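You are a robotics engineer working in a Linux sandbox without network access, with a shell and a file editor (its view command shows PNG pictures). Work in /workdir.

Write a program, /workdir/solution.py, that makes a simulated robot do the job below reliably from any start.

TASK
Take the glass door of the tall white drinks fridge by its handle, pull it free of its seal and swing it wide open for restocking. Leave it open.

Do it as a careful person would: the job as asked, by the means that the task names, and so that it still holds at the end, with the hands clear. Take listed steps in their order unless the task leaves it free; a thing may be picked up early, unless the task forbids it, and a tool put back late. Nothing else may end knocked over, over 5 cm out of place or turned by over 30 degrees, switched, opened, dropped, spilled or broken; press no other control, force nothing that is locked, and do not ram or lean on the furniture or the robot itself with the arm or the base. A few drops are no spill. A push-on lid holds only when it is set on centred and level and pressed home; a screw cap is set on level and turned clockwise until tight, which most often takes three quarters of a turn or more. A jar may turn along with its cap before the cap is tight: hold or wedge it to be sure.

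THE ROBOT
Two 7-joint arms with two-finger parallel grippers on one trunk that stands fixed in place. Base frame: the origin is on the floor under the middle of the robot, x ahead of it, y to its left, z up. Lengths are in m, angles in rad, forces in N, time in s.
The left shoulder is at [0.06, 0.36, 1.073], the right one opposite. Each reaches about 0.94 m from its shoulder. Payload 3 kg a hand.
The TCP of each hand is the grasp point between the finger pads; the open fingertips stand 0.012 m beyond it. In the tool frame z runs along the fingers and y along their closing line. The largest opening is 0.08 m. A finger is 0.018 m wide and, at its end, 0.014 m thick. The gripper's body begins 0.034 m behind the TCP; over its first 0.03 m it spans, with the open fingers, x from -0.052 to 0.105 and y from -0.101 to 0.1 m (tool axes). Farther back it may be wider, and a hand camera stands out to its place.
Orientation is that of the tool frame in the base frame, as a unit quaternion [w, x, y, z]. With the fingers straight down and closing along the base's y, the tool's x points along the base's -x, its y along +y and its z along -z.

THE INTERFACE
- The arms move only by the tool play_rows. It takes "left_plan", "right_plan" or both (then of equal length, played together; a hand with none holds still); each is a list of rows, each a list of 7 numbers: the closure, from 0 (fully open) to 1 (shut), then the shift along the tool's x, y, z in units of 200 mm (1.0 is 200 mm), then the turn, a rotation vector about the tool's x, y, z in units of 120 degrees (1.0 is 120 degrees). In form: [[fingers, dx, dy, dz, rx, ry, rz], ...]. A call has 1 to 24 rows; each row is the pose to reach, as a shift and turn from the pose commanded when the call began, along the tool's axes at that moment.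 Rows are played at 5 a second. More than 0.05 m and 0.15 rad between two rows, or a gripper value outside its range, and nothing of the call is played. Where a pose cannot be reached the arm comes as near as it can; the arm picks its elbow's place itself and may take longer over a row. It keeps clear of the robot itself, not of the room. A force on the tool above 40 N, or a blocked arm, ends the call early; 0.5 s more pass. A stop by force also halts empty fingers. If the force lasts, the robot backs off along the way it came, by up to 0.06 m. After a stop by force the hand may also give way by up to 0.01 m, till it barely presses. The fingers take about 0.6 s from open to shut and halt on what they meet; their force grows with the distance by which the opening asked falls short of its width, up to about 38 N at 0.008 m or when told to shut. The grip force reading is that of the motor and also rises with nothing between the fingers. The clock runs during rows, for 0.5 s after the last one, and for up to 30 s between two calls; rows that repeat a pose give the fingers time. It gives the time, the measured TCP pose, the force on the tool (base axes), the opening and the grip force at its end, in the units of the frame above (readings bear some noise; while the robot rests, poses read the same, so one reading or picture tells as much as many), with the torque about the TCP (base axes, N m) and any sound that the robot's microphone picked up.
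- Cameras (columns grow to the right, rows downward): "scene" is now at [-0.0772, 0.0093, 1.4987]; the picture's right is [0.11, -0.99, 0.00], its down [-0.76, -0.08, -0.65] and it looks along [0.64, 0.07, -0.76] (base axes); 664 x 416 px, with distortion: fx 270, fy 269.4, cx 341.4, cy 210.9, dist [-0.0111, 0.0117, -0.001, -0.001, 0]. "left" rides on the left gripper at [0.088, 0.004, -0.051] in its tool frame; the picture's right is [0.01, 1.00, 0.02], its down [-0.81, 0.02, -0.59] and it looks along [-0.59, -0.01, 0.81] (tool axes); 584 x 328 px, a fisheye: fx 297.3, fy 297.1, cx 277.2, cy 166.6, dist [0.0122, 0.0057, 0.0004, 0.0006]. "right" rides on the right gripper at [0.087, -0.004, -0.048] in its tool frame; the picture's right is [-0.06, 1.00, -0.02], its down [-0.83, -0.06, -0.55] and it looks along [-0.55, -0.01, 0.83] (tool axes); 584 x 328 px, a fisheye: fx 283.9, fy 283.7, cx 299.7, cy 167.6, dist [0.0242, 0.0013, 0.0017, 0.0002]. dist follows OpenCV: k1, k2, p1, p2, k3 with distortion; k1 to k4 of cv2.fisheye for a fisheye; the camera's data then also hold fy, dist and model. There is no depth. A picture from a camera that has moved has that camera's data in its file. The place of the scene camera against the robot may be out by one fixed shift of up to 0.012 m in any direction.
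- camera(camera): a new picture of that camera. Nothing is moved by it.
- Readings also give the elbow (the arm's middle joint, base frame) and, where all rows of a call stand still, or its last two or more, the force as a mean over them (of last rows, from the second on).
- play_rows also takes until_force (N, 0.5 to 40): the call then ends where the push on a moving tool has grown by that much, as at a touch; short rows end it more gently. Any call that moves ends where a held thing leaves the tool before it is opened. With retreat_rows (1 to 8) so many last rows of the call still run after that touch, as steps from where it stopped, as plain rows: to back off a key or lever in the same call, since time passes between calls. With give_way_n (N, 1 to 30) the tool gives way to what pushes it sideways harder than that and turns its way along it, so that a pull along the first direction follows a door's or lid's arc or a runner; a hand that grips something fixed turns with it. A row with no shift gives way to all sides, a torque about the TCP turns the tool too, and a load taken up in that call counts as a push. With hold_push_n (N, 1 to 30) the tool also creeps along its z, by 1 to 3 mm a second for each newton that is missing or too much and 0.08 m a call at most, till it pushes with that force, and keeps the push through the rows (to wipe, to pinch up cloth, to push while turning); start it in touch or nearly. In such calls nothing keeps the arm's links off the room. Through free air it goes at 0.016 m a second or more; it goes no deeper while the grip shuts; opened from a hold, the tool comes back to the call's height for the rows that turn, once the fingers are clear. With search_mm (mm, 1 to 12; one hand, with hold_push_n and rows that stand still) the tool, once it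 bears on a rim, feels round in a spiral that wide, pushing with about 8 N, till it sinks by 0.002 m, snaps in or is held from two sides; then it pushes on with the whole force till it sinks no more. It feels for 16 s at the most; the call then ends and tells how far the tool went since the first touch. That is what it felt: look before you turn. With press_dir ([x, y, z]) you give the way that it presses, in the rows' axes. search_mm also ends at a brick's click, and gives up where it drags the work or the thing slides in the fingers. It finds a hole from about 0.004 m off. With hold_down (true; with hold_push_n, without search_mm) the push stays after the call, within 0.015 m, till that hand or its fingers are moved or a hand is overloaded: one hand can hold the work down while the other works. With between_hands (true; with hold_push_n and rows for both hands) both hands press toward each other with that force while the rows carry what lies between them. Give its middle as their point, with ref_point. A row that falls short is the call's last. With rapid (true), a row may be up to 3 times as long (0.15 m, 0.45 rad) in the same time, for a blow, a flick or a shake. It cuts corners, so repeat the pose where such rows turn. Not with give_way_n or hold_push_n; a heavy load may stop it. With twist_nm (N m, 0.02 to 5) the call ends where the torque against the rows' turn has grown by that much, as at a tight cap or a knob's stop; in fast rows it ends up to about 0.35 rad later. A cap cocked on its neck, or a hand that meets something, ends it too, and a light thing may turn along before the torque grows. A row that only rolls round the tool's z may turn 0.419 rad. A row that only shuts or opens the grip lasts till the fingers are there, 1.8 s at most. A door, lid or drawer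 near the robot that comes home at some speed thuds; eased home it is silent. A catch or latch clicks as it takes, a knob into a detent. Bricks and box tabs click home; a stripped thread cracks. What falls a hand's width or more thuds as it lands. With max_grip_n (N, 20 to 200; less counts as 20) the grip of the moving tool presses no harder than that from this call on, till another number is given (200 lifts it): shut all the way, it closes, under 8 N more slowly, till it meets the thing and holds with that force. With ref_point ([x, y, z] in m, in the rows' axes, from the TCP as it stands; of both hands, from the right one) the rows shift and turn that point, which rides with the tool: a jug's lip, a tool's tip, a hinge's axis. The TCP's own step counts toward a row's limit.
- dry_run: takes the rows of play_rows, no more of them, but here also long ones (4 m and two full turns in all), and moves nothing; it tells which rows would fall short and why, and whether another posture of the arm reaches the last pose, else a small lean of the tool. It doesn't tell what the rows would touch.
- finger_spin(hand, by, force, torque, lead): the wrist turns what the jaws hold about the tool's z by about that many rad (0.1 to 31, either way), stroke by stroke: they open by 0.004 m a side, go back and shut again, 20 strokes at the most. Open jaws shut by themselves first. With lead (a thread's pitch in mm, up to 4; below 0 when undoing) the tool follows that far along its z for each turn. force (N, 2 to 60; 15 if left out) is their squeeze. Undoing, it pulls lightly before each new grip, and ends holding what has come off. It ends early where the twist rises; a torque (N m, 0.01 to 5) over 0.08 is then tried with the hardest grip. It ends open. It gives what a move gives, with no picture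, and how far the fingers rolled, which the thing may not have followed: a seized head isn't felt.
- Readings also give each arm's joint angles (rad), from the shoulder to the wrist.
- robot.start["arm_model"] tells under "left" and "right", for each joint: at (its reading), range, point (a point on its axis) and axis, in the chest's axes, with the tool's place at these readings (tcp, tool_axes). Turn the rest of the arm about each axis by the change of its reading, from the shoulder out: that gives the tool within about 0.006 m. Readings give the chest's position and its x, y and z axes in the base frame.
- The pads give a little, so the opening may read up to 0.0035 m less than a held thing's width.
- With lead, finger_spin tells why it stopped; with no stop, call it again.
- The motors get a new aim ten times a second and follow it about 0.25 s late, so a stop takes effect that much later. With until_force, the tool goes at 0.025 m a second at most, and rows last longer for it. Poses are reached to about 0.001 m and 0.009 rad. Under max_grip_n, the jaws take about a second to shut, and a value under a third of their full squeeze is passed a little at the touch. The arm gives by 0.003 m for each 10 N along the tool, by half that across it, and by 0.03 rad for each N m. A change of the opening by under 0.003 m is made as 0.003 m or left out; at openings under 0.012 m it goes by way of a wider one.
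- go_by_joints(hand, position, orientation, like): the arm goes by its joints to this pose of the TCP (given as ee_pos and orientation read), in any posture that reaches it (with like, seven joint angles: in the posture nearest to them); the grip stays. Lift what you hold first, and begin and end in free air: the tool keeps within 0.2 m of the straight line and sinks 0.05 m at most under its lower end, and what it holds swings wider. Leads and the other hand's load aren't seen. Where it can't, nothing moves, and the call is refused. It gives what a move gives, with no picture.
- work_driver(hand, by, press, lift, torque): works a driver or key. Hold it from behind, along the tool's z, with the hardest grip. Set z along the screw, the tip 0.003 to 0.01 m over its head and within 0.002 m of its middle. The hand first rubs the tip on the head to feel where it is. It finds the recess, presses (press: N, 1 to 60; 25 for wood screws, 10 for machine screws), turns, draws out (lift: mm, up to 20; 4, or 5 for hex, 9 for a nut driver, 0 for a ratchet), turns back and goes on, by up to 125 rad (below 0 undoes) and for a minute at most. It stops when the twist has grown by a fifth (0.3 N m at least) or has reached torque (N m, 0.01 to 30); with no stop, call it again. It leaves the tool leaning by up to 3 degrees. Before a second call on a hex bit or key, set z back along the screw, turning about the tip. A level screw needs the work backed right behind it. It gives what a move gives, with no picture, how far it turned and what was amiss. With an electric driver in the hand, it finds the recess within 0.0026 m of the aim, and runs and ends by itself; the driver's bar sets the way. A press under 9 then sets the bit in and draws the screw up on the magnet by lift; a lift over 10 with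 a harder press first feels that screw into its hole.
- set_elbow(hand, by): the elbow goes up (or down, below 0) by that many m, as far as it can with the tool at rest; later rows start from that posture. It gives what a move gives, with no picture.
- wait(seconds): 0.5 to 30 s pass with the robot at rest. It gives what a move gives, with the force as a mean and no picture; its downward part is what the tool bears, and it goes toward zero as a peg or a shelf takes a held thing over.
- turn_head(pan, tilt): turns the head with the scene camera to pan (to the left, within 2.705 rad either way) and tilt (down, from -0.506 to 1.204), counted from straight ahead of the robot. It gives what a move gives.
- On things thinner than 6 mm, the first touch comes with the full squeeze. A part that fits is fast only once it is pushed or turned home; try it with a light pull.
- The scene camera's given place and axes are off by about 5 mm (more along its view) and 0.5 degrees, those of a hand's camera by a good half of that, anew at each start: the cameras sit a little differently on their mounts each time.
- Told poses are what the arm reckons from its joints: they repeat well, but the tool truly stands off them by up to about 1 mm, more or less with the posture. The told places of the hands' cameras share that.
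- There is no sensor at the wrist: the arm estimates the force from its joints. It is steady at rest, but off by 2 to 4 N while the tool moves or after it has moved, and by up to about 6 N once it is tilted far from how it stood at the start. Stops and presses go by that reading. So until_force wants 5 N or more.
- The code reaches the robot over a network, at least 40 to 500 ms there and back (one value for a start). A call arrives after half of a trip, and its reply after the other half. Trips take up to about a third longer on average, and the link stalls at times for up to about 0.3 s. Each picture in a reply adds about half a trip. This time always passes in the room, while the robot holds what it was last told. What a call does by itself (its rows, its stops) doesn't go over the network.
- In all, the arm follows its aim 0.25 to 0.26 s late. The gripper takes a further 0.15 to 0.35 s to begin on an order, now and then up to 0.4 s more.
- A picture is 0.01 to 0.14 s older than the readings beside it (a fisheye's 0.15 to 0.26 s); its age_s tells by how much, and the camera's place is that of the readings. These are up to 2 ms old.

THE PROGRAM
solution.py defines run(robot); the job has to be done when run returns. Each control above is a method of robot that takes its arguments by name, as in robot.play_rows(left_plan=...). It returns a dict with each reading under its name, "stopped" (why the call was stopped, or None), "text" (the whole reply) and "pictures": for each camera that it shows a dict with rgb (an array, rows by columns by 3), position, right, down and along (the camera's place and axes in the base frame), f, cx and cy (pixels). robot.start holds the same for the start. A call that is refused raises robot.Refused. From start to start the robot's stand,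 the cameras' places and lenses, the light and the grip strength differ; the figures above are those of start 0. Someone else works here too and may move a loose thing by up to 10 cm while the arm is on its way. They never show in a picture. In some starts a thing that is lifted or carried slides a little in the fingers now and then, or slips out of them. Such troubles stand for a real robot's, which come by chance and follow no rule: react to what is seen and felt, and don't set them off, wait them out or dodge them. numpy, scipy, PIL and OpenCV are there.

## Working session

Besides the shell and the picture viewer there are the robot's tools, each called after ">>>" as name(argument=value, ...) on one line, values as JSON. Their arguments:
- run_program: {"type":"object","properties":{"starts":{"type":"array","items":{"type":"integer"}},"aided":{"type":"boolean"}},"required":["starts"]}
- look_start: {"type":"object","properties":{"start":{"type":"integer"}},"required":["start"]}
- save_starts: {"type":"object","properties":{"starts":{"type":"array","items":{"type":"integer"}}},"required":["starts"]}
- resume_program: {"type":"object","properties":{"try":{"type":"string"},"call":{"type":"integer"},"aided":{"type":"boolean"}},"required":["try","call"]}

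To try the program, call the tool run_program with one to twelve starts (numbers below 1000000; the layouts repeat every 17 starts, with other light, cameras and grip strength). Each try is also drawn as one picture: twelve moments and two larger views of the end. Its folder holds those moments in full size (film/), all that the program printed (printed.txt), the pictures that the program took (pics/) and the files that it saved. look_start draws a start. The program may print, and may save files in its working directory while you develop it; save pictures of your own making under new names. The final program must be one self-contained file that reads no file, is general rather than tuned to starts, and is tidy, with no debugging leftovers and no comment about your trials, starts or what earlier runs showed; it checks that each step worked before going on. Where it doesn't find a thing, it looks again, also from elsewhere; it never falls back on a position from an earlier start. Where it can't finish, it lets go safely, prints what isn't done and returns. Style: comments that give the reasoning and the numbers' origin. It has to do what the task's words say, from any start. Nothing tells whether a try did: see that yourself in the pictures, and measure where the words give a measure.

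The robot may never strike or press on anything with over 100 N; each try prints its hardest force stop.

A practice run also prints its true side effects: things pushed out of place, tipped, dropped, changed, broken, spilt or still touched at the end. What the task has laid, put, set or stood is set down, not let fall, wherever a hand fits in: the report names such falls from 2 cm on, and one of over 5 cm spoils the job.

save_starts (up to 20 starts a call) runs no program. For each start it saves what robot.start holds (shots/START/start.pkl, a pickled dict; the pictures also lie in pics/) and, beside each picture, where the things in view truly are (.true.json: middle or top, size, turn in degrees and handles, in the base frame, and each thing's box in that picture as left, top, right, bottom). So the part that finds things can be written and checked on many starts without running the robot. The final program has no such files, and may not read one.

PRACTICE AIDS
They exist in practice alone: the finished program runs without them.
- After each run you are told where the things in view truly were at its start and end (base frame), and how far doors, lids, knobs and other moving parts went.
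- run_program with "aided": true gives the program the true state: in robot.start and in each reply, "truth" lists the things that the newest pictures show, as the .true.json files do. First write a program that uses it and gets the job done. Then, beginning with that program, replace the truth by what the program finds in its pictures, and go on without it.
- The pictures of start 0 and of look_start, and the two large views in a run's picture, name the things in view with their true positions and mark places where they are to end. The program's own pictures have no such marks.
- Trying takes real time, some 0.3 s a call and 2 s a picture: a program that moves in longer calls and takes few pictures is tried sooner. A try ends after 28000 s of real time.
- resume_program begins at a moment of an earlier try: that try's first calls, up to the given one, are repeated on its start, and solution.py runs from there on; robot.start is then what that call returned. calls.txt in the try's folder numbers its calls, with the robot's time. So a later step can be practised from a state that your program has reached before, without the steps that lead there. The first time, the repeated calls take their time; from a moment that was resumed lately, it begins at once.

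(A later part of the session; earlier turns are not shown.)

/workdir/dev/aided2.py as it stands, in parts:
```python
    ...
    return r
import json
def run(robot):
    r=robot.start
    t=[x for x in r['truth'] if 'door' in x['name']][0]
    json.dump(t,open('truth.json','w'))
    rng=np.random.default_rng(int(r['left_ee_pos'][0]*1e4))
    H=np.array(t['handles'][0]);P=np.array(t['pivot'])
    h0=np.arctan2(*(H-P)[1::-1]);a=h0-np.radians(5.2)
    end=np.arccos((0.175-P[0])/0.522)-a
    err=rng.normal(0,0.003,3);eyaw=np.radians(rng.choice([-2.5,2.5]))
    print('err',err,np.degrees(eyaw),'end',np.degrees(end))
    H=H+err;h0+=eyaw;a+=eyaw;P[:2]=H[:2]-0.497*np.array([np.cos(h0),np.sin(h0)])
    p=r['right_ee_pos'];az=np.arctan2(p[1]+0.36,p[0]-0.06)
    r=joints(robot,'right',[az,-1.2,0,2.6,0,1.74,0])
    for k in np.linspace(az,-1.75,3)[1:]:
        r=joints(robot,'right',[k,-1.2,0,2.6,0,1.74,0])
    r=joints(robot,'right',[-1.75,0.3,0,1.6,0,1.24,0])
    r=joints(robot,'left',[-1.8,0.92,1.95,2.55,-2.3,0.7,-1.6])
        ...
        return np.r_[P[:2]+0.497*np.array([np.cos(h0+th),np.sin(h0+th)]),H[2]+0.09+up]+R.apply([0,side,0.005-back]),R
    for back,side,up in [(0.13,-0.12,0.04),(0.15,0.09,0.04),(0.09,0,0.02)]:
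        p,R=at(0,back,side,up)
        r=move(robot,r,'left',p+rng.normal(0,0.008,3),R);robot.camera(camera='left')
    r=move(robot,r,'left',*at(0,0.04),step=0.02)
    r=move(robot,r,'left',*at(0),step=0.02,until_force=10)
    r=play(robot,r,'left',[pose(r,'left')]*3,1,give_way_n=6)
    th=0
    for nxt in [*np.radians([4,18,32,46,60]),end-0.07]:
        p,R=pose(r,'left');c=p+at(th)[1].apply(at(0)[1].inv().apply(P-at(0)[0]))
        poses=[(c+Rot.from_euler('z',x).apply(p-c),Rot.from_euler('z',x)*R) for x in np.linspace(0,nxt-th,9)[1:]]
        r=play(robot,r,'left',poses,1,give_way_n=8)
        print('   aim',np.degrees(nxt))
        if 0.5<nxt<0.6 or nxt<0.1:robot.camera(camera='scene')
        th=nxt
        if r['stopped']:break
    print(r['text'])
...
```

>>> run_program(starts=[11,15,1,51], aided=true)

```text
start 11: the program ran to its end; ended at 54 s after 28 calls; force stops 0; side effects: none; picture: runs/009_start11/film.png
truly, at the start (base frame, m): drinks fridge door middle [0.603, -0.261, 0.914], turned to 0.0 degrees (shut 0.0, open 105.0); herbal drink bottle middle [0.605, -0.431, 1.178], turned -97.0 degrees; herbal drink bottle middle [0.706, -0.309, 1.178], turned 178.0 degrees; herbal drink bottle middle [0.693, -0.438, 1.178], turned -123.0 degrees; herbal drink bottle middle [0.662, -0.351, 0.938], turned 174.0 degrees; herbal drink bottle middle [0.831, -0.307, 1.178], turned 160.0 degrees; herbal drink bottle middle [0.781, -0.449, 1.178], turned -115.0 degrees; herbal drink bottle middle [0.661, -0.46, 0.938], turned -124.0 degrees; herbal drink bottle middle [0.683, -0.579, 1.178], turned -153.0 degrees; herbal drink bottle middle [0.768, -0.364, 0.938], turned -100.0 degrees; herbal drink bottle middle [0.735, -0.546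, 1.178], turned -114.0 degrees; herbal drink bottle middle [0.799, -0.279, 0.938], turned -171.0 degrees; herbal drink bottle middle [0.853, -0.424, 1.178], turned -177.0 degrees
truly, at the end (base frame, m): drinks fridge door middle [0.322, -0.17, 0.914], turned to 69.9 degrees (shut 0.0, open 105.0)
truly, parts that move: drinks fridge door turns from 0 (shut) to 105 (open) degrees: 0 at the start, 0 to 70 on the way, 69.9 at the end
m 4.0
play 37.4 None [0.6238, 0.028, 1.0434] yaw -14.9 pitch 20.0 q [-0.815, 0.906, 1.503, 2.238, -2.494, 0.937, -1.274] el [0.2928, 0.4869, 1.2631] F [-6.9, -10.3, -0.8] [-0.26, -0.11, 0.1] 0.018 33.2 18.0
   aim 18.0
play 39.7 None [0.5106, 0.0696, 1.0434] yaw 0.8 pitch 20.2 q [-1.012, 0.759, 1.815, 2.59, -2.21, 1.328, -1.056] el [0.2351, 0.49, 1.316] F [-3.3, -10.7, 0.3] [-0.25, 0.25, -0.27] 0.018 32.9 31.9
   aim 32.0
play 42.4 None [0.3918, 0.0827, 1.0435] yaw 16.7 pitch 20.3 q [-0.904, 0.686, 2.072, 2.707, -1.738, 1.733, -0.82] el [0.2219, 0.4481, 1.343] F [-0.9, -9.6, 0.1] [-0.25, 0.09, 0.02] 0.018 33.0 45.6
   aim 46.0
play 44.7 None [0.272, 0.067, 1.0436] yaw 32.1 pitch 20.3 q [-0.583, 0.426, 2.105, 2.56, -1.169, 1.906, -0.538] el [0.1761, 0.352, 1.3779] F [2.9, -7.0, 1.5] [-0.19, 0.44, -0.2] 0.018 33.1 59.5
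   aim 59.99999999999999
play 47.0 None [0.1863, 0.0363, 1.0436] yaw 44.0 pitch 20.2 q [-0.377, 0.061, 2.019, 2.353, -0.74, 1.871, -0.497] el [0.072, 0.285, 1.391] F [3.9, -5.2, 1.8] [-0.13, 0.44, -0.22] 0.018 33.2 70.0
   aim 70.58303870424167
time_s: 47.0
left_ee_pos: [0.1863, 0.0363, 1.0436]
left_orientation: [-0.214, 0.76, 0.308, 0.531]
left_wrist_force: [3.9, -5.2, 1.8]
left_ft_torque: [-0.13, 0.44, -0.22]
left_opening: 0.018
left_grasp_force: 33.2
left_joint angles: [-0.377, 0.061, 2.019, 2.353, -0.74, 1.871, -0.497]
left_elbow: [0.072, 0.285, 1.391]
right_ee_pos: [-0.056, -1.0001, 1.0977]
right_orientation: [0.001, 0.768, 0.641, -0.001]
right_wrist_force: [-1.0, -0.7, 0.7]
right_ft_torque: [0.11, -0.09, 0.2]
right_opening: 0.08
right_grasp_force: 0.2
right_joint angles: [-1.674, 0.298, -0.089, 1.604, 0.028, 1.236, -0.017]
right_elbow: [0.035, -0.53, 1.351]
left joints allow a turn about the tool's z of: [4.538, -2.443]
chest position: [0.0001, -0.0001, 1.0731]
chest axes: [[1.0, -0.0001, 0.0], [0.0001, 1.0, 0.0003], [0.0, -0.0003, 1.0]]
head pan, tilt: [-0.25, 0.3]
play 49.0 None [0.1864, 0.0364, 1.0436] yaw 44.0 pitch 20.2 q [-0.377, 0.059, 2.018, 2.353, -0.74, 1.871, -0.499] el [0.072, 0.285, 1.391] F [0.4, 2.8, 1.8] [-0.34, 0.26, -0.21] 0.08 0.1 69.9
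play 50.5 None [0.1545, 0.0097, 1.0586] yaw 43.9 pitch 20.1 q [-0.34, -0.066, 2.03, 2.248, -0.644, 1.883, -0.565] el [0.0311, 0.2709, 1.386] F [-0.2, 1.8, 0.1] [0.07, -0.01, -0.23] 0.08 0.0 69.9
play 53.8 None [0.0311, -0.1305, 1.0796] yaw 49.8 pitch 54.6 q [-0.604, -0.23, 2.293, 1.831, -0.169, 1.676, -0.581] el [-0.008, 0.2381, 1.3679] F [0.9, 2.4, 0.1] [-0.32, 0.2, -0.1] 0.08 0.0 69.9

start 15: the program ran to its end; ended at 54 s after 28 calls; force stops 0; side effects: none; picture: runs/009_start15/film.png
truly, at the start (base frame, m): drinks fridge door middle [0.719, -0.243, 0.916], turned to 0.0 degrees (shut 0.0, open 105.0); herbal drink bottle middle [0.767, -0.347, 1.18], turned -174.0 degrees; herbal drink bottle middle [0.722, -0.429, 1.18], turned -124.0 degrees; herbal drink bottle middle [0.843, -0.283, 1.18], turned -171.0 degrees; herbal drink bottle middle [0.713, -0.374, 0.94], turned 157.0 degrees; herbal drink bottle middle [0.802, -0.484, 1.18], turned -153.0 degrees; herbal drink bottle middle [0.827, -0.277, 0.94], turned -151.0 degrees; herbal drink bottle middle [0.794, -0.352, 0.94], turned -153.0 degrees; herbal drink bottle middle [0.954, -0.274, 1.18], turned 162.0 degrees; herbal drink bottle middle [0.799, -0.561, 1.18], turned -153.0 degrees; herbal drink bottle middle [0.862, -0.361, 0.94], turned -117.0 degrees; herbal drink bottle middle [0.969, -0.406, 1.18], turned -177.0 degrees; herbal drink bottle middle [0.858, -0.44, 0.94], turned -135.0 degrees; herbal drink bottle middle [0.929, -0.499, 1.18], turned 176.0 degrees; herbal drink bottle middle [1.009, -0.363, 1.18], turned -100.0 degrees
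truly, at the end (base frame, m): drinks fridge door middle [0.376, -0.181, 0.916], turned to 85.0 degrees (shut 0.0, open 105.0)
truly, parts that move: drinks fridge door turns from 0 (shut) to 105 (open) degrees: 0 at the start, 0 to 85 on the way, 85 at the end
7329, 0.0472, 1.0497] yaw -15.5 pitch 19.8 q [-0.653, 0.918, 1.292, 1.88, -2.494, 0.686, -1.346] el [0.3188, 0.458, 1.247] F [-2.7, -11.6, 0.0] [-0.03, -0.05, 0.07] 0.0179 30.8 18.0
   aim 18.0
play 39.2 None [0.6197, 0.0868, 1.0492] yaw 1.2 pitch 20.0 q [-0.899, 0.607, 1.536, 2.314, -2.264, 1.04, -1.058] el [0.238, 0.4518, 1.3309] F [0.3, -9.5, -0.4] [0.05, 0.07, -0.14] 0.0179 30.8 31.8
   aim 32.0
play 41.8 None [0.5004, 0.0982, 1.0491] yaw 17.4 pitch 20.0 q [-1.051, 0.503, 1.925, 2.552, -1.873, 1.412, -0.895] el [0.19, 0.432, 1.364] F [1.6, -9.9, 0.6] [-0.05, 0.01, -0.44] 0.0179 30.9 45.6
   aim 46.0
play 44.2 None [0.3821, 0.081, 1.0492] yaw 33.9 pitch 19.9 q [-0.838, 0.361, 2.058, 2.52, -1.365, 1.724, -0.691] el [0.165, 0.368, 1.382] F [4.4, -6.2, 1.0] [-0.09, 0.05, -0.3] 0.0179 31.3 59.4
   aim 59.99999999999999
play 46.5 None [0.1877, -0.0229, 1.0488] yaw 62.9 pitch 18.9 q [-0.668, -0.454, 2.112, 1.988, -0.367, 1.911, -0.703] el [-0.035, 0.195, 1.3389] F [1.1, 4.0, 7.9] [-0.13, 0.28, -0.05] 0.0179 31.1 85.0
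   aim 85.70826078653086
time_s: 46.5
left_ee_pos: [0.1877, -0.0229, 1.0488]
left_orientation: [-0.303, 0.694, 0.425, 0.496]
left_wrist_force: [1.1, 4.0, 7.9]
left_ft_torque: [-0.13, 0.28, -0.05]
left_opening: 0.0179
left_grasp_force: 31.1
left_joint angles: [-0.668, -0.454, 2.112, 1.988, -0.367, 1.911, -0.703]
left_elbow: [-0.035, 0.195, 1.3389]
right_ee_pos: [-0.0557, -0.9998, 1.098]
right_orientation: [-0.001, 0.766, 0.643, -0.002]
right_wrist_force: [1.1, -0.1, 1.7]
right_ft_torque: [0.07, 0.09, -0.09]
right_opening: 0.08
right_grasp_force: 0.1
right_joint angles: [-1.672, 0.3, -0.087, 1.6, 0.024, 1.241, -0.019]
right_elbow: [0.0353, -0.5311, 1.35]
left joints allow a turn about the tool's z of: [3.142, -1.396]
chest position: [0.0001, 0.0002, 1.073]
chest axes: [[1.0, 0.0, -0.0001], [0.0, 1.0, -0.0003], [0.0001, 0.0003, 1.0]]
head pan, tilt: [-0.248, 0.3]
play 49.4 None [0.1874, -0.0241, 1.0487] yaw 62.8 pitch 19.0 q [-0.667, -0.457, 2.11, 1.986, -0.367, 1.909, -0.698] el [-0.0359, 0.195, 1.3382] F [1.5, 2.1, -1.1] [-0.04, -0.01, -0.19] 0.08 0.0 85.0
play 50.7 None [0.1675, -0.0622, 1.0618] yaw 62.8 pitch 19.0 q [-0.71, -0.565, 2.145, 1.819, -0.312, 1.984, -0.761] el [-0.052, 0.1721, 1.3161] F [0.6, 2.6, -0.6] [-0.08, -0.01, -0.32] 0.08 0.0 85.0
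play 53.6 None [0.0295, -0.1293, 1.0801] yaw 50.0 pitch 55.1 q [-0.581, -0.223, 2.272, 1.838, -0.166, 1.667, -0.586] el [-0.0072, 0.2399, 1.3689] F [2.5, 1.3, 0.3] [-0.09, 0.25, -0.04] 0.08 0.0 85.0

start 1: the program ran to its end; ended at 48 s after 28 calls; force stops 0; side effects: none; picture: runs/009_start1/film.png
truly, at the start (base frame, m): drinks fridge door middle [0.732, -0.105, 0.921], turned to 0.0 degrees (shut 0.0, open 105.0); herbal drink bottle middle [0.804, -0.207, 1.185], turned -149.0 degrees; herbal drink bottle middle [0.826, -0.274, 1.185], turned -152.0 degrees; herbal drink bottle middle [0.751, -0.277, 0.945], turned -146.0 degrees; herbal drink bottle middle [0.86, -0.114, 0.945], turned -137.0 degrees; herbal drink bottle middle [0.846, -0.209, 0.945], turned -166.0 degrees; herbal drink bottle middle [0.829, -0.358, 1.185], turned -108.0 degrees; herbal drink bottle middle [0.93, -0.298, 1.185], turned -121.0 degrees
truly, at the end (base frame, m): drinks fridge door middle [0.394, -0.101, 0.921], turned to 82.2 degrees (shut 0.0, open 105.0)
truly, parts that move: drinks fridge door turns from 0 (shut) to 105 (open) degrees: 0 at the start, 0 to 82.2 on the way, 82.2 at the end
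.6951, 0.1828, 1.0546] yaw -0.3 pitch 20.0 q [-1.068, 0.857, 1.503, 2.211, -2.461, 0.899, -1.267] el [0.249, 0.5331, 1.275] F [2.2, 8.3, -1.4] [-0.1, -0.46, -0.09] 0.0178 35.6 18.0
   aim 18.0
play 34.2 None [0.5739, 0.2005, 1.0545] yaw 10.5 pitch 19.9 q [-1.382, 0.744, 1.859, 2.597, -2.265, 1.18, -1.094] el [0.1749, 0.5379, 1.3209] F [0.6, 6.8, 0.4] [-0.22, -0.08, -0.02] 0.0178 36.0 32.1
   aim 32.0
play 36.5 None [0.4528, 0.1887, 1.0545] yaw 22.7 pitch 19.8 q [-1.389, 0.764, 2.201, 2.813, -1.878, 1.585, -0.939] el [0.1592, 0.529, 1.335] F [-3.3, 9.8, -0.9] [0.04, -0.31, -0.24] 0.0178 36.5 46.1
   aim 46.0
play 38.6 None [0.3376, 0.1477, 1.0545] yaw 35.1 pitch 20.0 q [-1.094, 0.576, 2.367, 2.733, -1.325, 1.859, -0.658] el [0.1682, 0.4429, 1.3701] F [-4.2, 10.2, 0.5] [-0.13, -0.18, -0.08] 0.0178 36.6 60.2
   aim 59.99999999999999
play 40.8 None [0.1869, 0.031, 1.0543] yaw 54.7 pitch 19.8 q [-0.78, -0.066, 2.351, 2.236, -0.595, 1.923, -0.517] el [0.045, 0.263, 1.3841] F [-2.9, 5.8, 2.1] [-0.24, -0.2, -0.02] 0.0178 36.0 82.2
   aim 81.8907575461794
time_s: 40.8
left_ee_pos: [0.1869, 0.031, 1.0543]
left_orientation: [-0.265, 0.727, 0.375, 0.51]
left_wrist_force: [-2.9, 5.8, 2.1]
left_ft_torque: [-0.24, -0.2, -0.02]
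left_opening: 0.0178
left_grasp_force: 36.0
left_joint angles: [-0.78, -0.066, 2.351, 2.236, -0.595, 1.923, -0.517]
left_elbow: [0.045, 0.263, 1.3841]
right_ee_pos: [-0.0558, -1.0002, 1.0977]
right_orientation: [0.001, 0.768, 0.64, 0.001]
right_wrist_force: [0.5, -0.1, -0.6]
right_ft_torque: [0.12, 0.01, -0.21]
right_opening: 0.0801
right_grasp_force: 0.1
right_joint angles: [-1.665, 0.304, -0.099, 1.597, 0.035, 1.243, -0.019]
right_elbow: [0.036, -0.531, 1.3499]
left joints allow a turn about the tool's z of: [3.142, -3.142]
chest position: [-0.0, 0.0001, 1.0729]
chest axes: [[1.0, 0.0, 0.0], [0.0, 1.0, -0.0002], [0.0, 0.0002, 1.0]]
head pan, tilt: [-0.25, 0.3]
play 43.0 None [0.1869, 0.031, 1.0543] yaw 54.7 pitch 19.8 q [-0.78, -0.066, 2.351, 2.236, -0.595, 1.923, -0.517] el [0.045, 0.263, 1.3841] F [-0.9, 2.7, 1.3] [-0.29, -0.05, -0.28] 0.0801 0.1 82.2
play 44.4 None [0.1624, -0.004, 1.0699] yaw 54.7 pitch 19.8 q [-0.756, -0.171, 2.356, 2.098, -0.536, 1.969, -0.572] el [0.0191, 0.2411, 1.3742] F [-1.1, 3.6, 0.8] [-0.16, -0.16, -0.43] 0.0801 0.1 82.2
play 47.6 None [0.0299, -0.1288, 1.0793] yaw 49.1 pitch 54.9 q [-0.67, -0.201, 2.377, 1.843, -0.195, 1.669, -0.557] el [-0.0001, 0.2402, 1.3711] F [-0.9, 0.4, 1.5] [0.01, 0.08, 0.04] 0.0801 0.0 82.2

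start 51: the program ran to its end; ended at 56 s after 28 calls; force stops 0; side effects: none; picture: runs/009_start51/film.png
truly, at the start (base frame, m): drinks fridge door middle [0.676, -0.098, 0.918], turned to 0.0 degrees (shut 0.0, open 105.0); herbal drink bottle middle [0.811, -0.397, 1.183], turned -143.0 degrees; herbal drink bottle middle [0.717, -0.214, 1.183], turned -105.0 degrees
truly, at the end (base frame, m): drinks fridge door middle [0.367, -0.068, 0.918], turned to 74.1 degrees (shut 0.0, open 105.0)
truly, parts that move: drinks fridge door turns from 0 (shut) to 105 (open) degrees: 0 at the start, 0 to 74.1 on the way, 74.1 at the end
7.0 None [0.645, 0.1901, 1.0533] yaw -0.2 pitch 19.7 q [-1.22, 0.887, 1.628, 2.389, -2.473, 0.977, -1.251] el [0.221, 0.5589, 1.276] F [2.8, 3.3, 1.1] [0.09, 0.08, 0.56] 0.0179 42.9 18.0
   aim 18.0
play 39.5 None [0.5237, 0.2104, 1.0533] yaw 11.5 pitch 20.2 q [-1.491, 0.862, 1.986, 2.754, -2.234, 1.295, -1.121] el [0.1531, 0.5719, 1.3041] F [1.8, 4.5, -2.5] [-0.03, -0.23, 0.58] 0.0179 43.2 32.1
   aim 32.0
play 42.5 None [0.4018, 0.2004, 1.0533] yaw 23.7 pitch 20.0 q [-1.48, 0.82, 2.388, 2.929, -1.744, 1.634, -0.911] el [0.134, 0.5438, 1.332] F [-1.6, 10.1, 0.3] [-0.46, -0.08, 0.02] 0.0179 42.6 46.2
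   aim 46.0
play 45.0 None [0.2865, 0.1617, 1.0534] yaw 35.6 pitch 20.1 q [-1.168, 0.585, 2.573, 2.8, -1.157, 1.878, -0.609] el [0.1471, 0.4501, 1.375] F [-3.9, 10.0, 1.5] [-0.46, -0.03, 0.3] 0.0179 43.2 60.2
   aim 59.99999999999999
play 47.5 None [0.1852, 0.0969, 1.0532] yaw 47.6 pitch 19.9 q [-0.962, 0.213, 2.602, 2.498, -0.714, 1.939, -0.436] el [0.0929, 0.334, 1.3969] F [-3.3, 5.8, 2.0] [-0.59, 0.03, 0.41] 0.0179 42.7 74.0
   aim 73.82686011736814
time_s: 47.5
left_ee_pos: [0.1852, 0.0969, 1.0532]
left_orientation: [-0.232, 0.749, 0.33, 0.525]
left_wrist_force: [-3.3, 5.8, 2.0]
left_ft_torque: [-0.59, 0.03, 0.41]
left_opening: 0.0179
left_grasp_force: 42.7
left_joint angles: [-0.962, 0.213, 2.602, 2.498, -0.714, 1.939, -0.436]
left_elbow: [0.0929, 0.334, 1.3969]
right_ee_pos: [-0.056, -1.0003, 1.0978]
right_orientation: [0.001, 0.767, 0.642, 0.001]
right_wrist_force: [-0.9, 1.4, 0.6]
right_ft_torque: [0.01, -0.37, 0.09]
right_opening: 0.0801
right_grasp_force: 0.1
right_joint angles: [-1.681, 0.304, -0.08, 1.597, 0.028, 1.244, -0.019]
right_elbow: [0.034, -0.531, 1.3501]
left joints allow a turn about the tool's z of: [4.712, -2.443]
chest position: [-0.0, 0.0002, 1.0731]
chest axes: [[1.0, 0.0, 0.0], [0.0, 1.0, -0.0003], [0.0, 0.0003, 1.0]]
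head pan, tilt: [-0.251, 0.302]
play 49.7 None [0.1847, 0.0965, 1.0532] yaw 47.6 pitch 19.9 q [-0.958, 0.211, 2.601, 2.496, -0.712, 1.939, -0.435] el [0.0929, 0.333, 1.3968] F [-0.5, 1.2, 2.5] [-0.43, 0.09, 0.1] 0.0798 0.0 74.1
play 51.4 None [0.1567, 0.0629, 1.0695] yaw 46.8 pitch 20.0 q [-0.801, 0.138, 2.513, 2.372, -0.663, 1.988, -0.452] el [0.079, 0.3099, 1.3951] F [-0.5, 1.4, 2.2] [-0.44, 0.0, 0.13] 0.0798 0.0 74.1
play 55.5 None [0.0305, -0.1301, 1.0804] yaw 50.2 pitch 55.0 q [-0.724, -0.199, 2.429, 1.831, -0.195, 1.677, -0.559] el [0.0031, 0.2379, 1.3701] F [0.2, -0.6, 0.8] [-0.11, -0.02, 0.21] 0.0798 0.0 74.1
```

```bash
cd /workdir; for d in $(ls -d runs/* | tail -4 | head -2); do echo $d; grep -v '^right_\|^chest\|^left_' $d/printed.txt; done; ls $d
```

```text
runs/009_start1
err [-8.20320527e-05 -3.40613744e-04 -2.62485413e-04] 2.5 end 85.90146211209517
joints 2.9 None [0.2217, -0.2642, 1.2041] yaw -74.8 pitch 89.8 q [0.555, -1.197, -0.007, 2.599, -0.01, 1.744, 0.017] el [-0.1639, -0.4999, 1.2651] F [-0.7, -0.9, 0.1] [0.14, -0.07, -0.4] 0.0801 0.1 0.0
joints 5.5 None [0.2142, -0.468, 1.2039] yaw 72.6 pitch 89.9 q [-0.59, -1.199, -0.01, 2.601, -0.009, 1.74, 0.012] el [-0.1599, -0.213, 1.265] F [1.1, 0.3, -1.2] [-0.12, 0.22, -0.07] 0.0801 0.1 0.0
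joints 8.1 None [0.0263, -0.545, 1.2038] yaw -76.6 pitch 89.7 q [-1.735, -1.203, -0.009, 2.602, -0.007, 1.738, 0.007] el [0.103, -0.0981, 1.2638] F [1.5, 0.3, 0.9] [0.03, 0.29, -0.19] 0.0801 0.0 0.0
joints 11.3 None [-0.0554, -1.0006, 1.0971] yaw 13.2 pitch 89.7 q [-1.669, 0.305, -0.096, 1.595, 0.035, 1.244, -0.017] el [0.0349, -0.5319, 1.3502] F [0.2, -0.1, 0.0] [-0.01, -0.08, -0.06] 0.0801 0.1 0.0
joints 16.0 None [0.5899, 0.3017, 1.123] yaw -0.6 pitch 21.4 q [-1.803, 0.913, 1.95, 2.548, -2.304, 0.691, -1.588] el [0.0808, 0.603, 1.291] F [-1.1, 2.6, 0.6] [-0.21, -0.12, -0.49] 0.0801 0.0 0.0
play 19.2 None [0.7503, 0.2568, 1.1405] yaw -17.9 pitch 20.3 q [-1.182, 0.97, 1.496, 1.922, -2.236, 0.332, -1.829] el [0.236, 0.573, 1.2469] F [-2.0, 3.5, -3.4] [-0.29, -0.34, -0.37] 0.0801 0.0 0.0
play 20.9 None [0.6867, 0.0833, 1.1456] yaw -17.7 pitch 20.1 q [-0.965, 0.904, 1.604, 2.053, -2.292, 0.675, -1.578] el [0.268, 0.5159, 1.2709] F [-0.7, 3.4, -2.3] [-0.3, -0.14, -0.47] 0.0801 0.1 0.0
play 22.2 None [0.7496, 0.1381, 1.0917] yaw -17.9 pitch 19.6 q [-0.918, 1.037, 1.445, 1.908, -2.449, 0.55, -1.604] el [0.293, 0.5308, 1.225] F [-3.0, 1.1, -1.5] [-0.41, -0.24, -0.14] 0.0801 0.0 0.0
play 23.5 None [0.8003, 0.1287, 1.0693] yaw -18.0 pitch 20.3 q [-0.761, 1.124, 1.351, 1.698, -2.433, 0.504, -1.688] el [0.3278, 0.5029, 1.194] F [-3.2, 2.7, -3.6] [-0.42, -0.51, -0.29] 0.0801 0.0 0.0
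play 25.7 None [0.8371, 0.1179, 1.0546] yaw -17.8 pitch 19.8 q [-0.637, 1.187, 1.292, 1.52, -2.431, 0.461, -1.733] el [0.3501, 0.4751, 1.17] F [-0.5, 2.9, -1.1] [-0.49, -0.33, -0.58] 0.0801 0.1 0.0
play 27.5 None [0.8369, 0.1177, 1.0548] yaw -17.8 pitch 19.8 q [-0.635, 1.183, 1.29, 1.522, -2.433, 0.461, -1.735] el [0.3489, 0.475, 1.1711] F [-1.7, 2.2, -1.1] [-0.47, -0.12, -0.69] 0.0178 36.1 0.0
play 29.7 None [0.8073, 0.136, 1.0549] yaw -13.4 pitch 19.7 q [-0.744, 1.112, 1.326, 1.703, -2.494, 0.579, -1.588] el [0.329, 0.4992, 1.1949] F [0.0, 3.3, -1.4] [-0.32, -0.62, -0.02] 0.0178 35.9 4.0
   aim 4.0
play 32.0 None [0.6951, 0.1828, 1.0546] yaw -0.3 pitch 20.0 q [-1.068, 0.857, 1.503, 2.211, -2.461, 0.899, -1.267] el [0.249, 0.5331, 1.275] F [2.2, 8.3, -1.4] [-0.1, -0.46, -0.09] 0.0178 35.6 18.0
   aim 18.0
play 34.2 None [0.5739, 0.2005, 1.0545] yaw 10.5 pitch 19.9 q [-1.382, 0.744, 1.859, 2.597, -2.265, 1.18, -1.094] el [0.1749, 0.5379, 1.3209] F [0.6, 6.8, 0.4] [-0.22, -0.08, -0.02] 0.0178 36.0 32.1
   aim 32.0
play 36.5 None [0.4528, 0.1887, 1.0545] yaw 22.7 pitch 19.8 q [-1.389, 0.764, 2.201, 2.813, -1.878, 1.585, -0.939] el [0.1592, 0.529, 1.335] F [-3.3, 9.8, -0.9] [0.04, -0.31, -0.24] 0.0178 36.5 46.1
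   aim 46.0
play 38.6 None [0.3376, 0.1477, 1.0545] yaw 35.1 pitch 20.0 q [-1.094, 0.576, 2.367, 2.733, -1.325, 1.859, -0.658] el [0.1682, 0.4429, 1.3701] F [-4.2, 10.2, 0.5] [-0.13, -0.18, -0.08] 0.0178 36.6 60.2
   aim 59.99999999999999
play 40.8 None [0.1869, 0.031, 1.0543] yaw 54.7 pitch 19.8 q [-0.78, -0.066, 2.351, 2.236, -0.595, 1.923, -0.517] el [0.045, 0.263, 1.3841] F [-2.9, 5.8, 2.1] [-0.24, -0.2, -0.02] 0.0178 36.0 82.2
   aim 81.8907575461794
time_s: 40.8
left joints allow a turn about the tool's z of: [3.142, -3.142]
head pan, tilt: [-0.25, 0.3]
play 43.0 None [0.1869, 0.031, 1.0543] yaw 54.7 pitch 19.8 q [-0.78, -0.066, 2.351, 2.236, -0.595, 1.923, -0.517] el [0.045, 0.263, 1.3841] F [-0.9, 2.7, 1.3] [-0.29, -0.05, -0.28] 0.0801 0.1 82.2
play 44.4 None [0.1624, -0.004, 1.0699] yaw 54.7 pitch 19.8 q [-0.756, -0.171, 2.356, 2.098, -0.536, 1.969, -0.572] el [0.0191, 0.2411, 1.3742] F [-1.1, 3.6, 0.8] [-0.16, -0.16, -0.43] 0.0801 0.1 82.2
play 47.6 None [0.0299, -0.1288, 1.0793] yaw 49.1 pitch 54.9 q [-0.67, -0.201, 2.377, 1.843, -0.195, 1.669, -0.557] el [-0.0001, 0.2402, 1.3711] F [-0.9, 0.4, 1.5] [0.01, 0.08, 0.04] 0.0801 0.0 82.2
runs/009_start11
err [ 0.00324746 -0.00049932 -0.00527563] -2.5 end 74.59374327015745
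joints 2.1 None [0.2375, -0.3002, 1.2046] yaw 9.3 pitch 89.7 q [0.318, -1.206, 0.003, 2.602, 0.003, 1.738, -0.007] el [-0.1931, -0.443, 1.2631] F [0.0, 0.6, -0.1] [0.05, -0.07, 0.23] 0.08 0.1 0.0
joints 4.7 None [0.2026, -0.4824, 1.2042] yaw 24.5 pitch 89.8 q [-0.695, -1.201, -0.009, 2.601, -0.007, 1.74, 0.017] el [-0.1439, -0.1912, 1.2639] F [1.0, -1.3, 0.8] [0.25, 0.2, 0.16] 0.08 0.1 0.0
joints 7.3 None [0.0266, -0.5448, 1.2043] yaw -140.2 pitch 89.9 q [-1.74, -1.201, -0.003, 2.599, -0.005, 1.742, 0.01] el [0.1041, -0.0991, 1.2641] F [-0.3, -1.2, -0.3] [-0.08, -0.08, 0.23] 0.08 0.1 0.0
joints 10.6 None [-0.0559, -1.0005, 1.0976] yaw -95.2 pitch 89.8 q [-1.676, 0.3, -0.086, 1.6, 0.026, 1.237, -0.016] el [0.035, -0.53, 1.351] F [0.3, -0.7, -0.8] [0.01, 0.03, 0.11] 0.08 0.0 0.0
joints 15.2 None [0.5899, 0.3023, 1.1236] yaw -0.6 pitch 21.4 q [-1.806, 0.909, 1.953, 2.548, -2.299, 0.689, -1.592] el [0.0802, 0.6022, 1.291] F [-1.1, 0.4, -0.9] [-0.11, 0.08, -0.11] 0.08 0.1 0.0
play 19.9 None [0.7082, 0.1064, 1.121] yaw -33.3 pitch 20.2 q [-0.944, 0.988, 1.456, 1.913, -2.292, 0.271, -1.812] el [0.284, 0.5301, 1.239] F [-2.4, -0.8, -0.9] [-0.21, -0.05, -0.05] 0.08 0.0 0.0
play 22.9 None [0.5821, -0.0604, 1.1182] yaw -34.0 pitch 20.0 q [-0.735, 0.941, 1.595, 2.117, -2.379, 0.675, -1.529] el [0.304, 0.469, 1.2608] F [-1.7, 1.9, -2.0] [-0.4, -0.06, -0.15] 0.08 0.1 0.0
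play 25.4 None [0.6654, -0.009, 1.1005] yaw -33.9 pitch 20.2 q [-0.735, 1.018, 1.471, 1.944, -2.407, 0.499, -1.649] el [0.3181, 0.4819, 1.2321] F [-1.6, 1.3, -1.5] [-0.32, -0.06, -0.21] 0.08 0.1 0.0
play 27.3 None [0.7201, -0.0418, 1.0561] yaw -34.2 pitch 19.7 q [-0.525, 1.162, 1.349, 1.698, -2.489, 0.466, -1.686] el [0.357, 0.44, 1.1822] F [-2.9, 1.2, -1.3] [-0.26, -0.2, -0.08] 0.08 0.2 0.0
play 30.3 None [0.7519, -0.0608, 1.0439] yaw -33.6 pitch 19.7 q [-0.405, 1.211, 1.293, 1.527, -2.463, 0.429, -1.737] el [0.3711, 0.4071, 1.1631] F [-2.7, 1.6, -1.6] [-0.21, -0.13, -0.08] 0.08 0.1 0.0
play 32.4 None [0.7502, -0.0638, 1.0437] yaw -33.7 pitch 20.2 q [-0.398, 1.203, 1.286, 1.527, -2.442, 0.429, -1.749] el [0.3701, 0.4052, 1.165] F [-3.8, -3.6, -1.6] [-0.28, -0.04, 0.14] 0.018 33.0 0.0
play 34.7 None [0.7242, -0.0396, 1.0436] yaw -29.6 pitch 19.9 q [-0.511, 1.143, 1.33, 1.716, -2.524, 0.555, -1.597] el [0.357, 0.435, 1.1859] F [-5.7, -5.4, -1.5] [-0.06, 0.04, 0.39] 0.018 33.4 4.1
   aim 4.0
play 37.4 None [0.6238, 0.028, 1.0434] yaw -14.9 pitch 20.0 q [-0.815, 0.906, 1.503, 2.238, -2.494, 0.937, -1.274] el [0.2928, 0.4869, 1.2631] F [-6.9, -10.3, -0.8] [-0.26, -0.11, 0.1] 0.018 33.2 18.0
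   aim 18.0
play 39.7 None [0.5106, 0.0696, 1.0434] yaw 0.8 pitch 20.2 q [-1.012, 0.759, 1.815, 2.59, -2.21, 1.328, -1.056] el [0.2351, 0.49, 1.316] F [-3.3, -10.7, 0.3] [-0.25, 0.25, -0.27] 0.018 32.9 31.9
   aim 32.0
play 42.4 None [0.3918, 0.0827, 1.0435] yaw 16.7 pitch 20.3 q [-0.904, 0.686, 2.072, 2.707, -1.738, 1.733, -0.82] el [0.2219, 0.4481, 1.343] F [-0.9, -9.6, 0.1] [-0.25, 0.09, 0.02] 0.018 33.0 45.6
   aim 46.0
play 44.7 None [0.272, 0.067, 1.0436] yaw 32.1 pitch 20.3 q [-0.583, 0.426, 2.105, 2.56, -1.169, 1.906, -0.538] el [0.1761, 0.352, 1.3779] F [2.9, -7.0, 1.5] [-0.19, 0.44, -0.2] 0.018 33.1 59.5
   aim 59.99999999999999
play 47.0 None [0.1863, 0.0363, 1.0436] yaw 44.0 pitch 20.2 q [-0.377, 0.061, 2.019, 2.353, -0.74, 1.871, -0.497] el [0.072, 0.285, 1.391] F [3.9, -5.2, 1.8] [-0.13, 0.44, -0.22] 0.018 33.2 70.0
   aim 70.58303870424167
time_s: 47.0
left joints allow a turn about the tool's z of: [4.538, -2.443]
head pan, tilt: [-0.25, 0.3]
play 49.0 None [0.1864, 0.0364, 1.0436] yaw 44.0 pitch 20.2 q [-0.377, 0.059, 2.018, 2.353, -0.74, 1.871, -0.499] el [0.072, 0.285, 1.391] F [0.4, 2.8, 1.8] [-0.34, 0.26, -0.21] 0.08 0.1 69.9
play 50.5 None [0.1545, 0.0097, 1.0586] yaw 43.9 pitch 20.1 q [-0.34, -0.066, 2.03, 2.248, -0.644, 1.883, -0.565] el [0.0311, 0.2709, 1.386] F [-0.2, 1.8, 0.1] [0.07, -0.01, -0.23] 0.08 0.0 69.9
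play 53.8 None [0.0311, -0.1305, 1.0796] yaw 49.8 pitch 54.6 q [-0.604, -0.23, 2.293, 1.831, -0.169, 1.676, -0.581] el [-0.008, 0.2381, 1.3679] F [0.9, 2.4, 0.1] [-0.32, 0.2, -0.1] 0.08 0.0 69.9
calls.txt
film
film.png
pics
printed.txt
solution.py
truth.json
```

View /workdir/runs/009_start15/film.png

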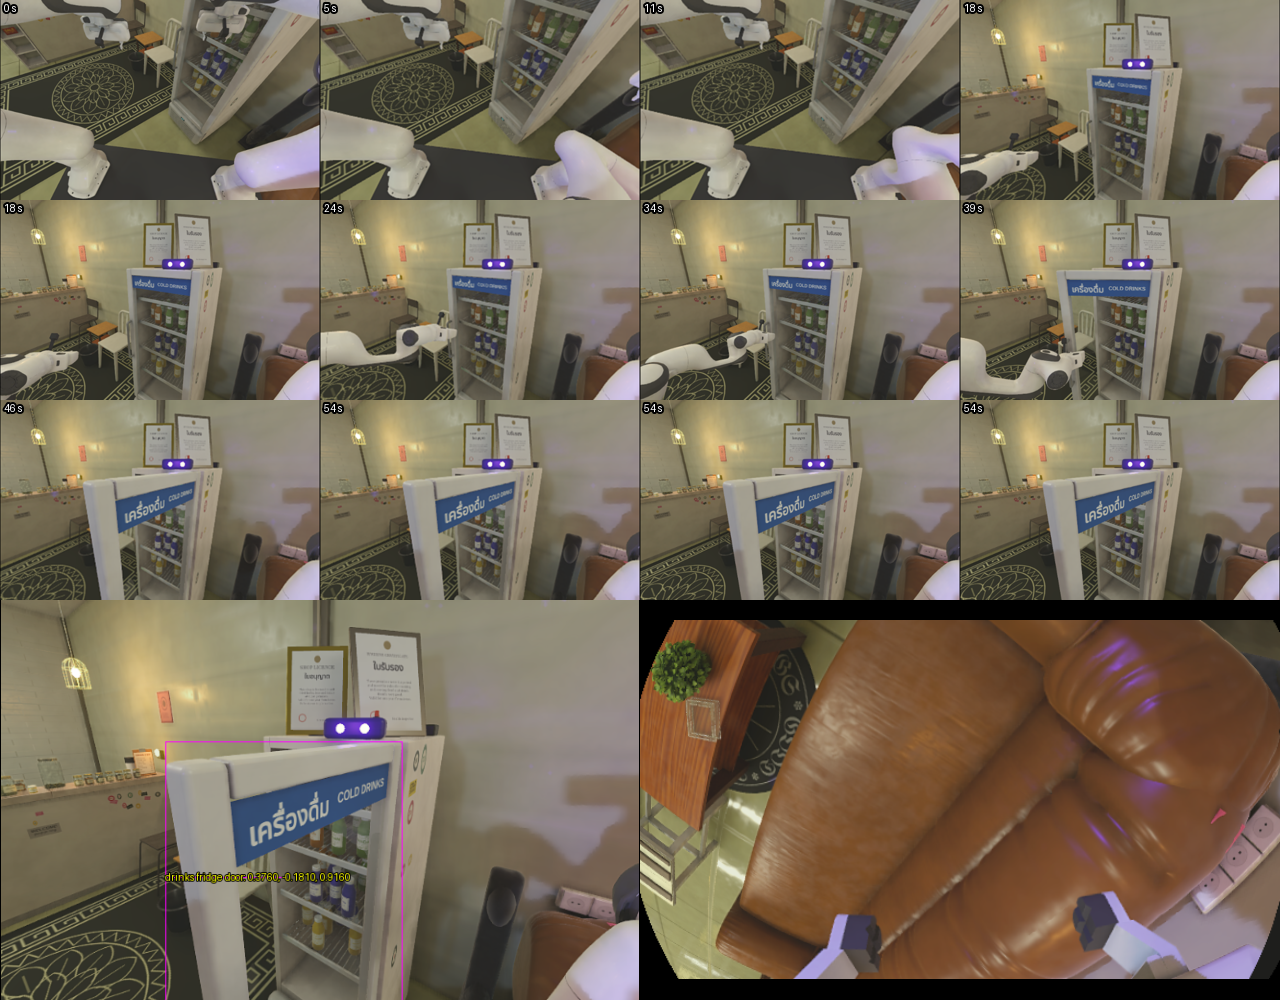

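```bash
cd /workdir; python3 - <<'E'
s=open('dev/aided2.py').read()
s=s.replace("import json\n","import json\nLOG=open('log.txt','w')\n_p=print\ndef print(*a):_p(*a,file=LOG,flush=True)\n").replace("rng.choice([-2.5,2.5])","rng.choice([-0.5,0.5])").replace("end-0.07","end-0.02")
open('solution.py','w').write(s)
E
```

```text
(no output)
```

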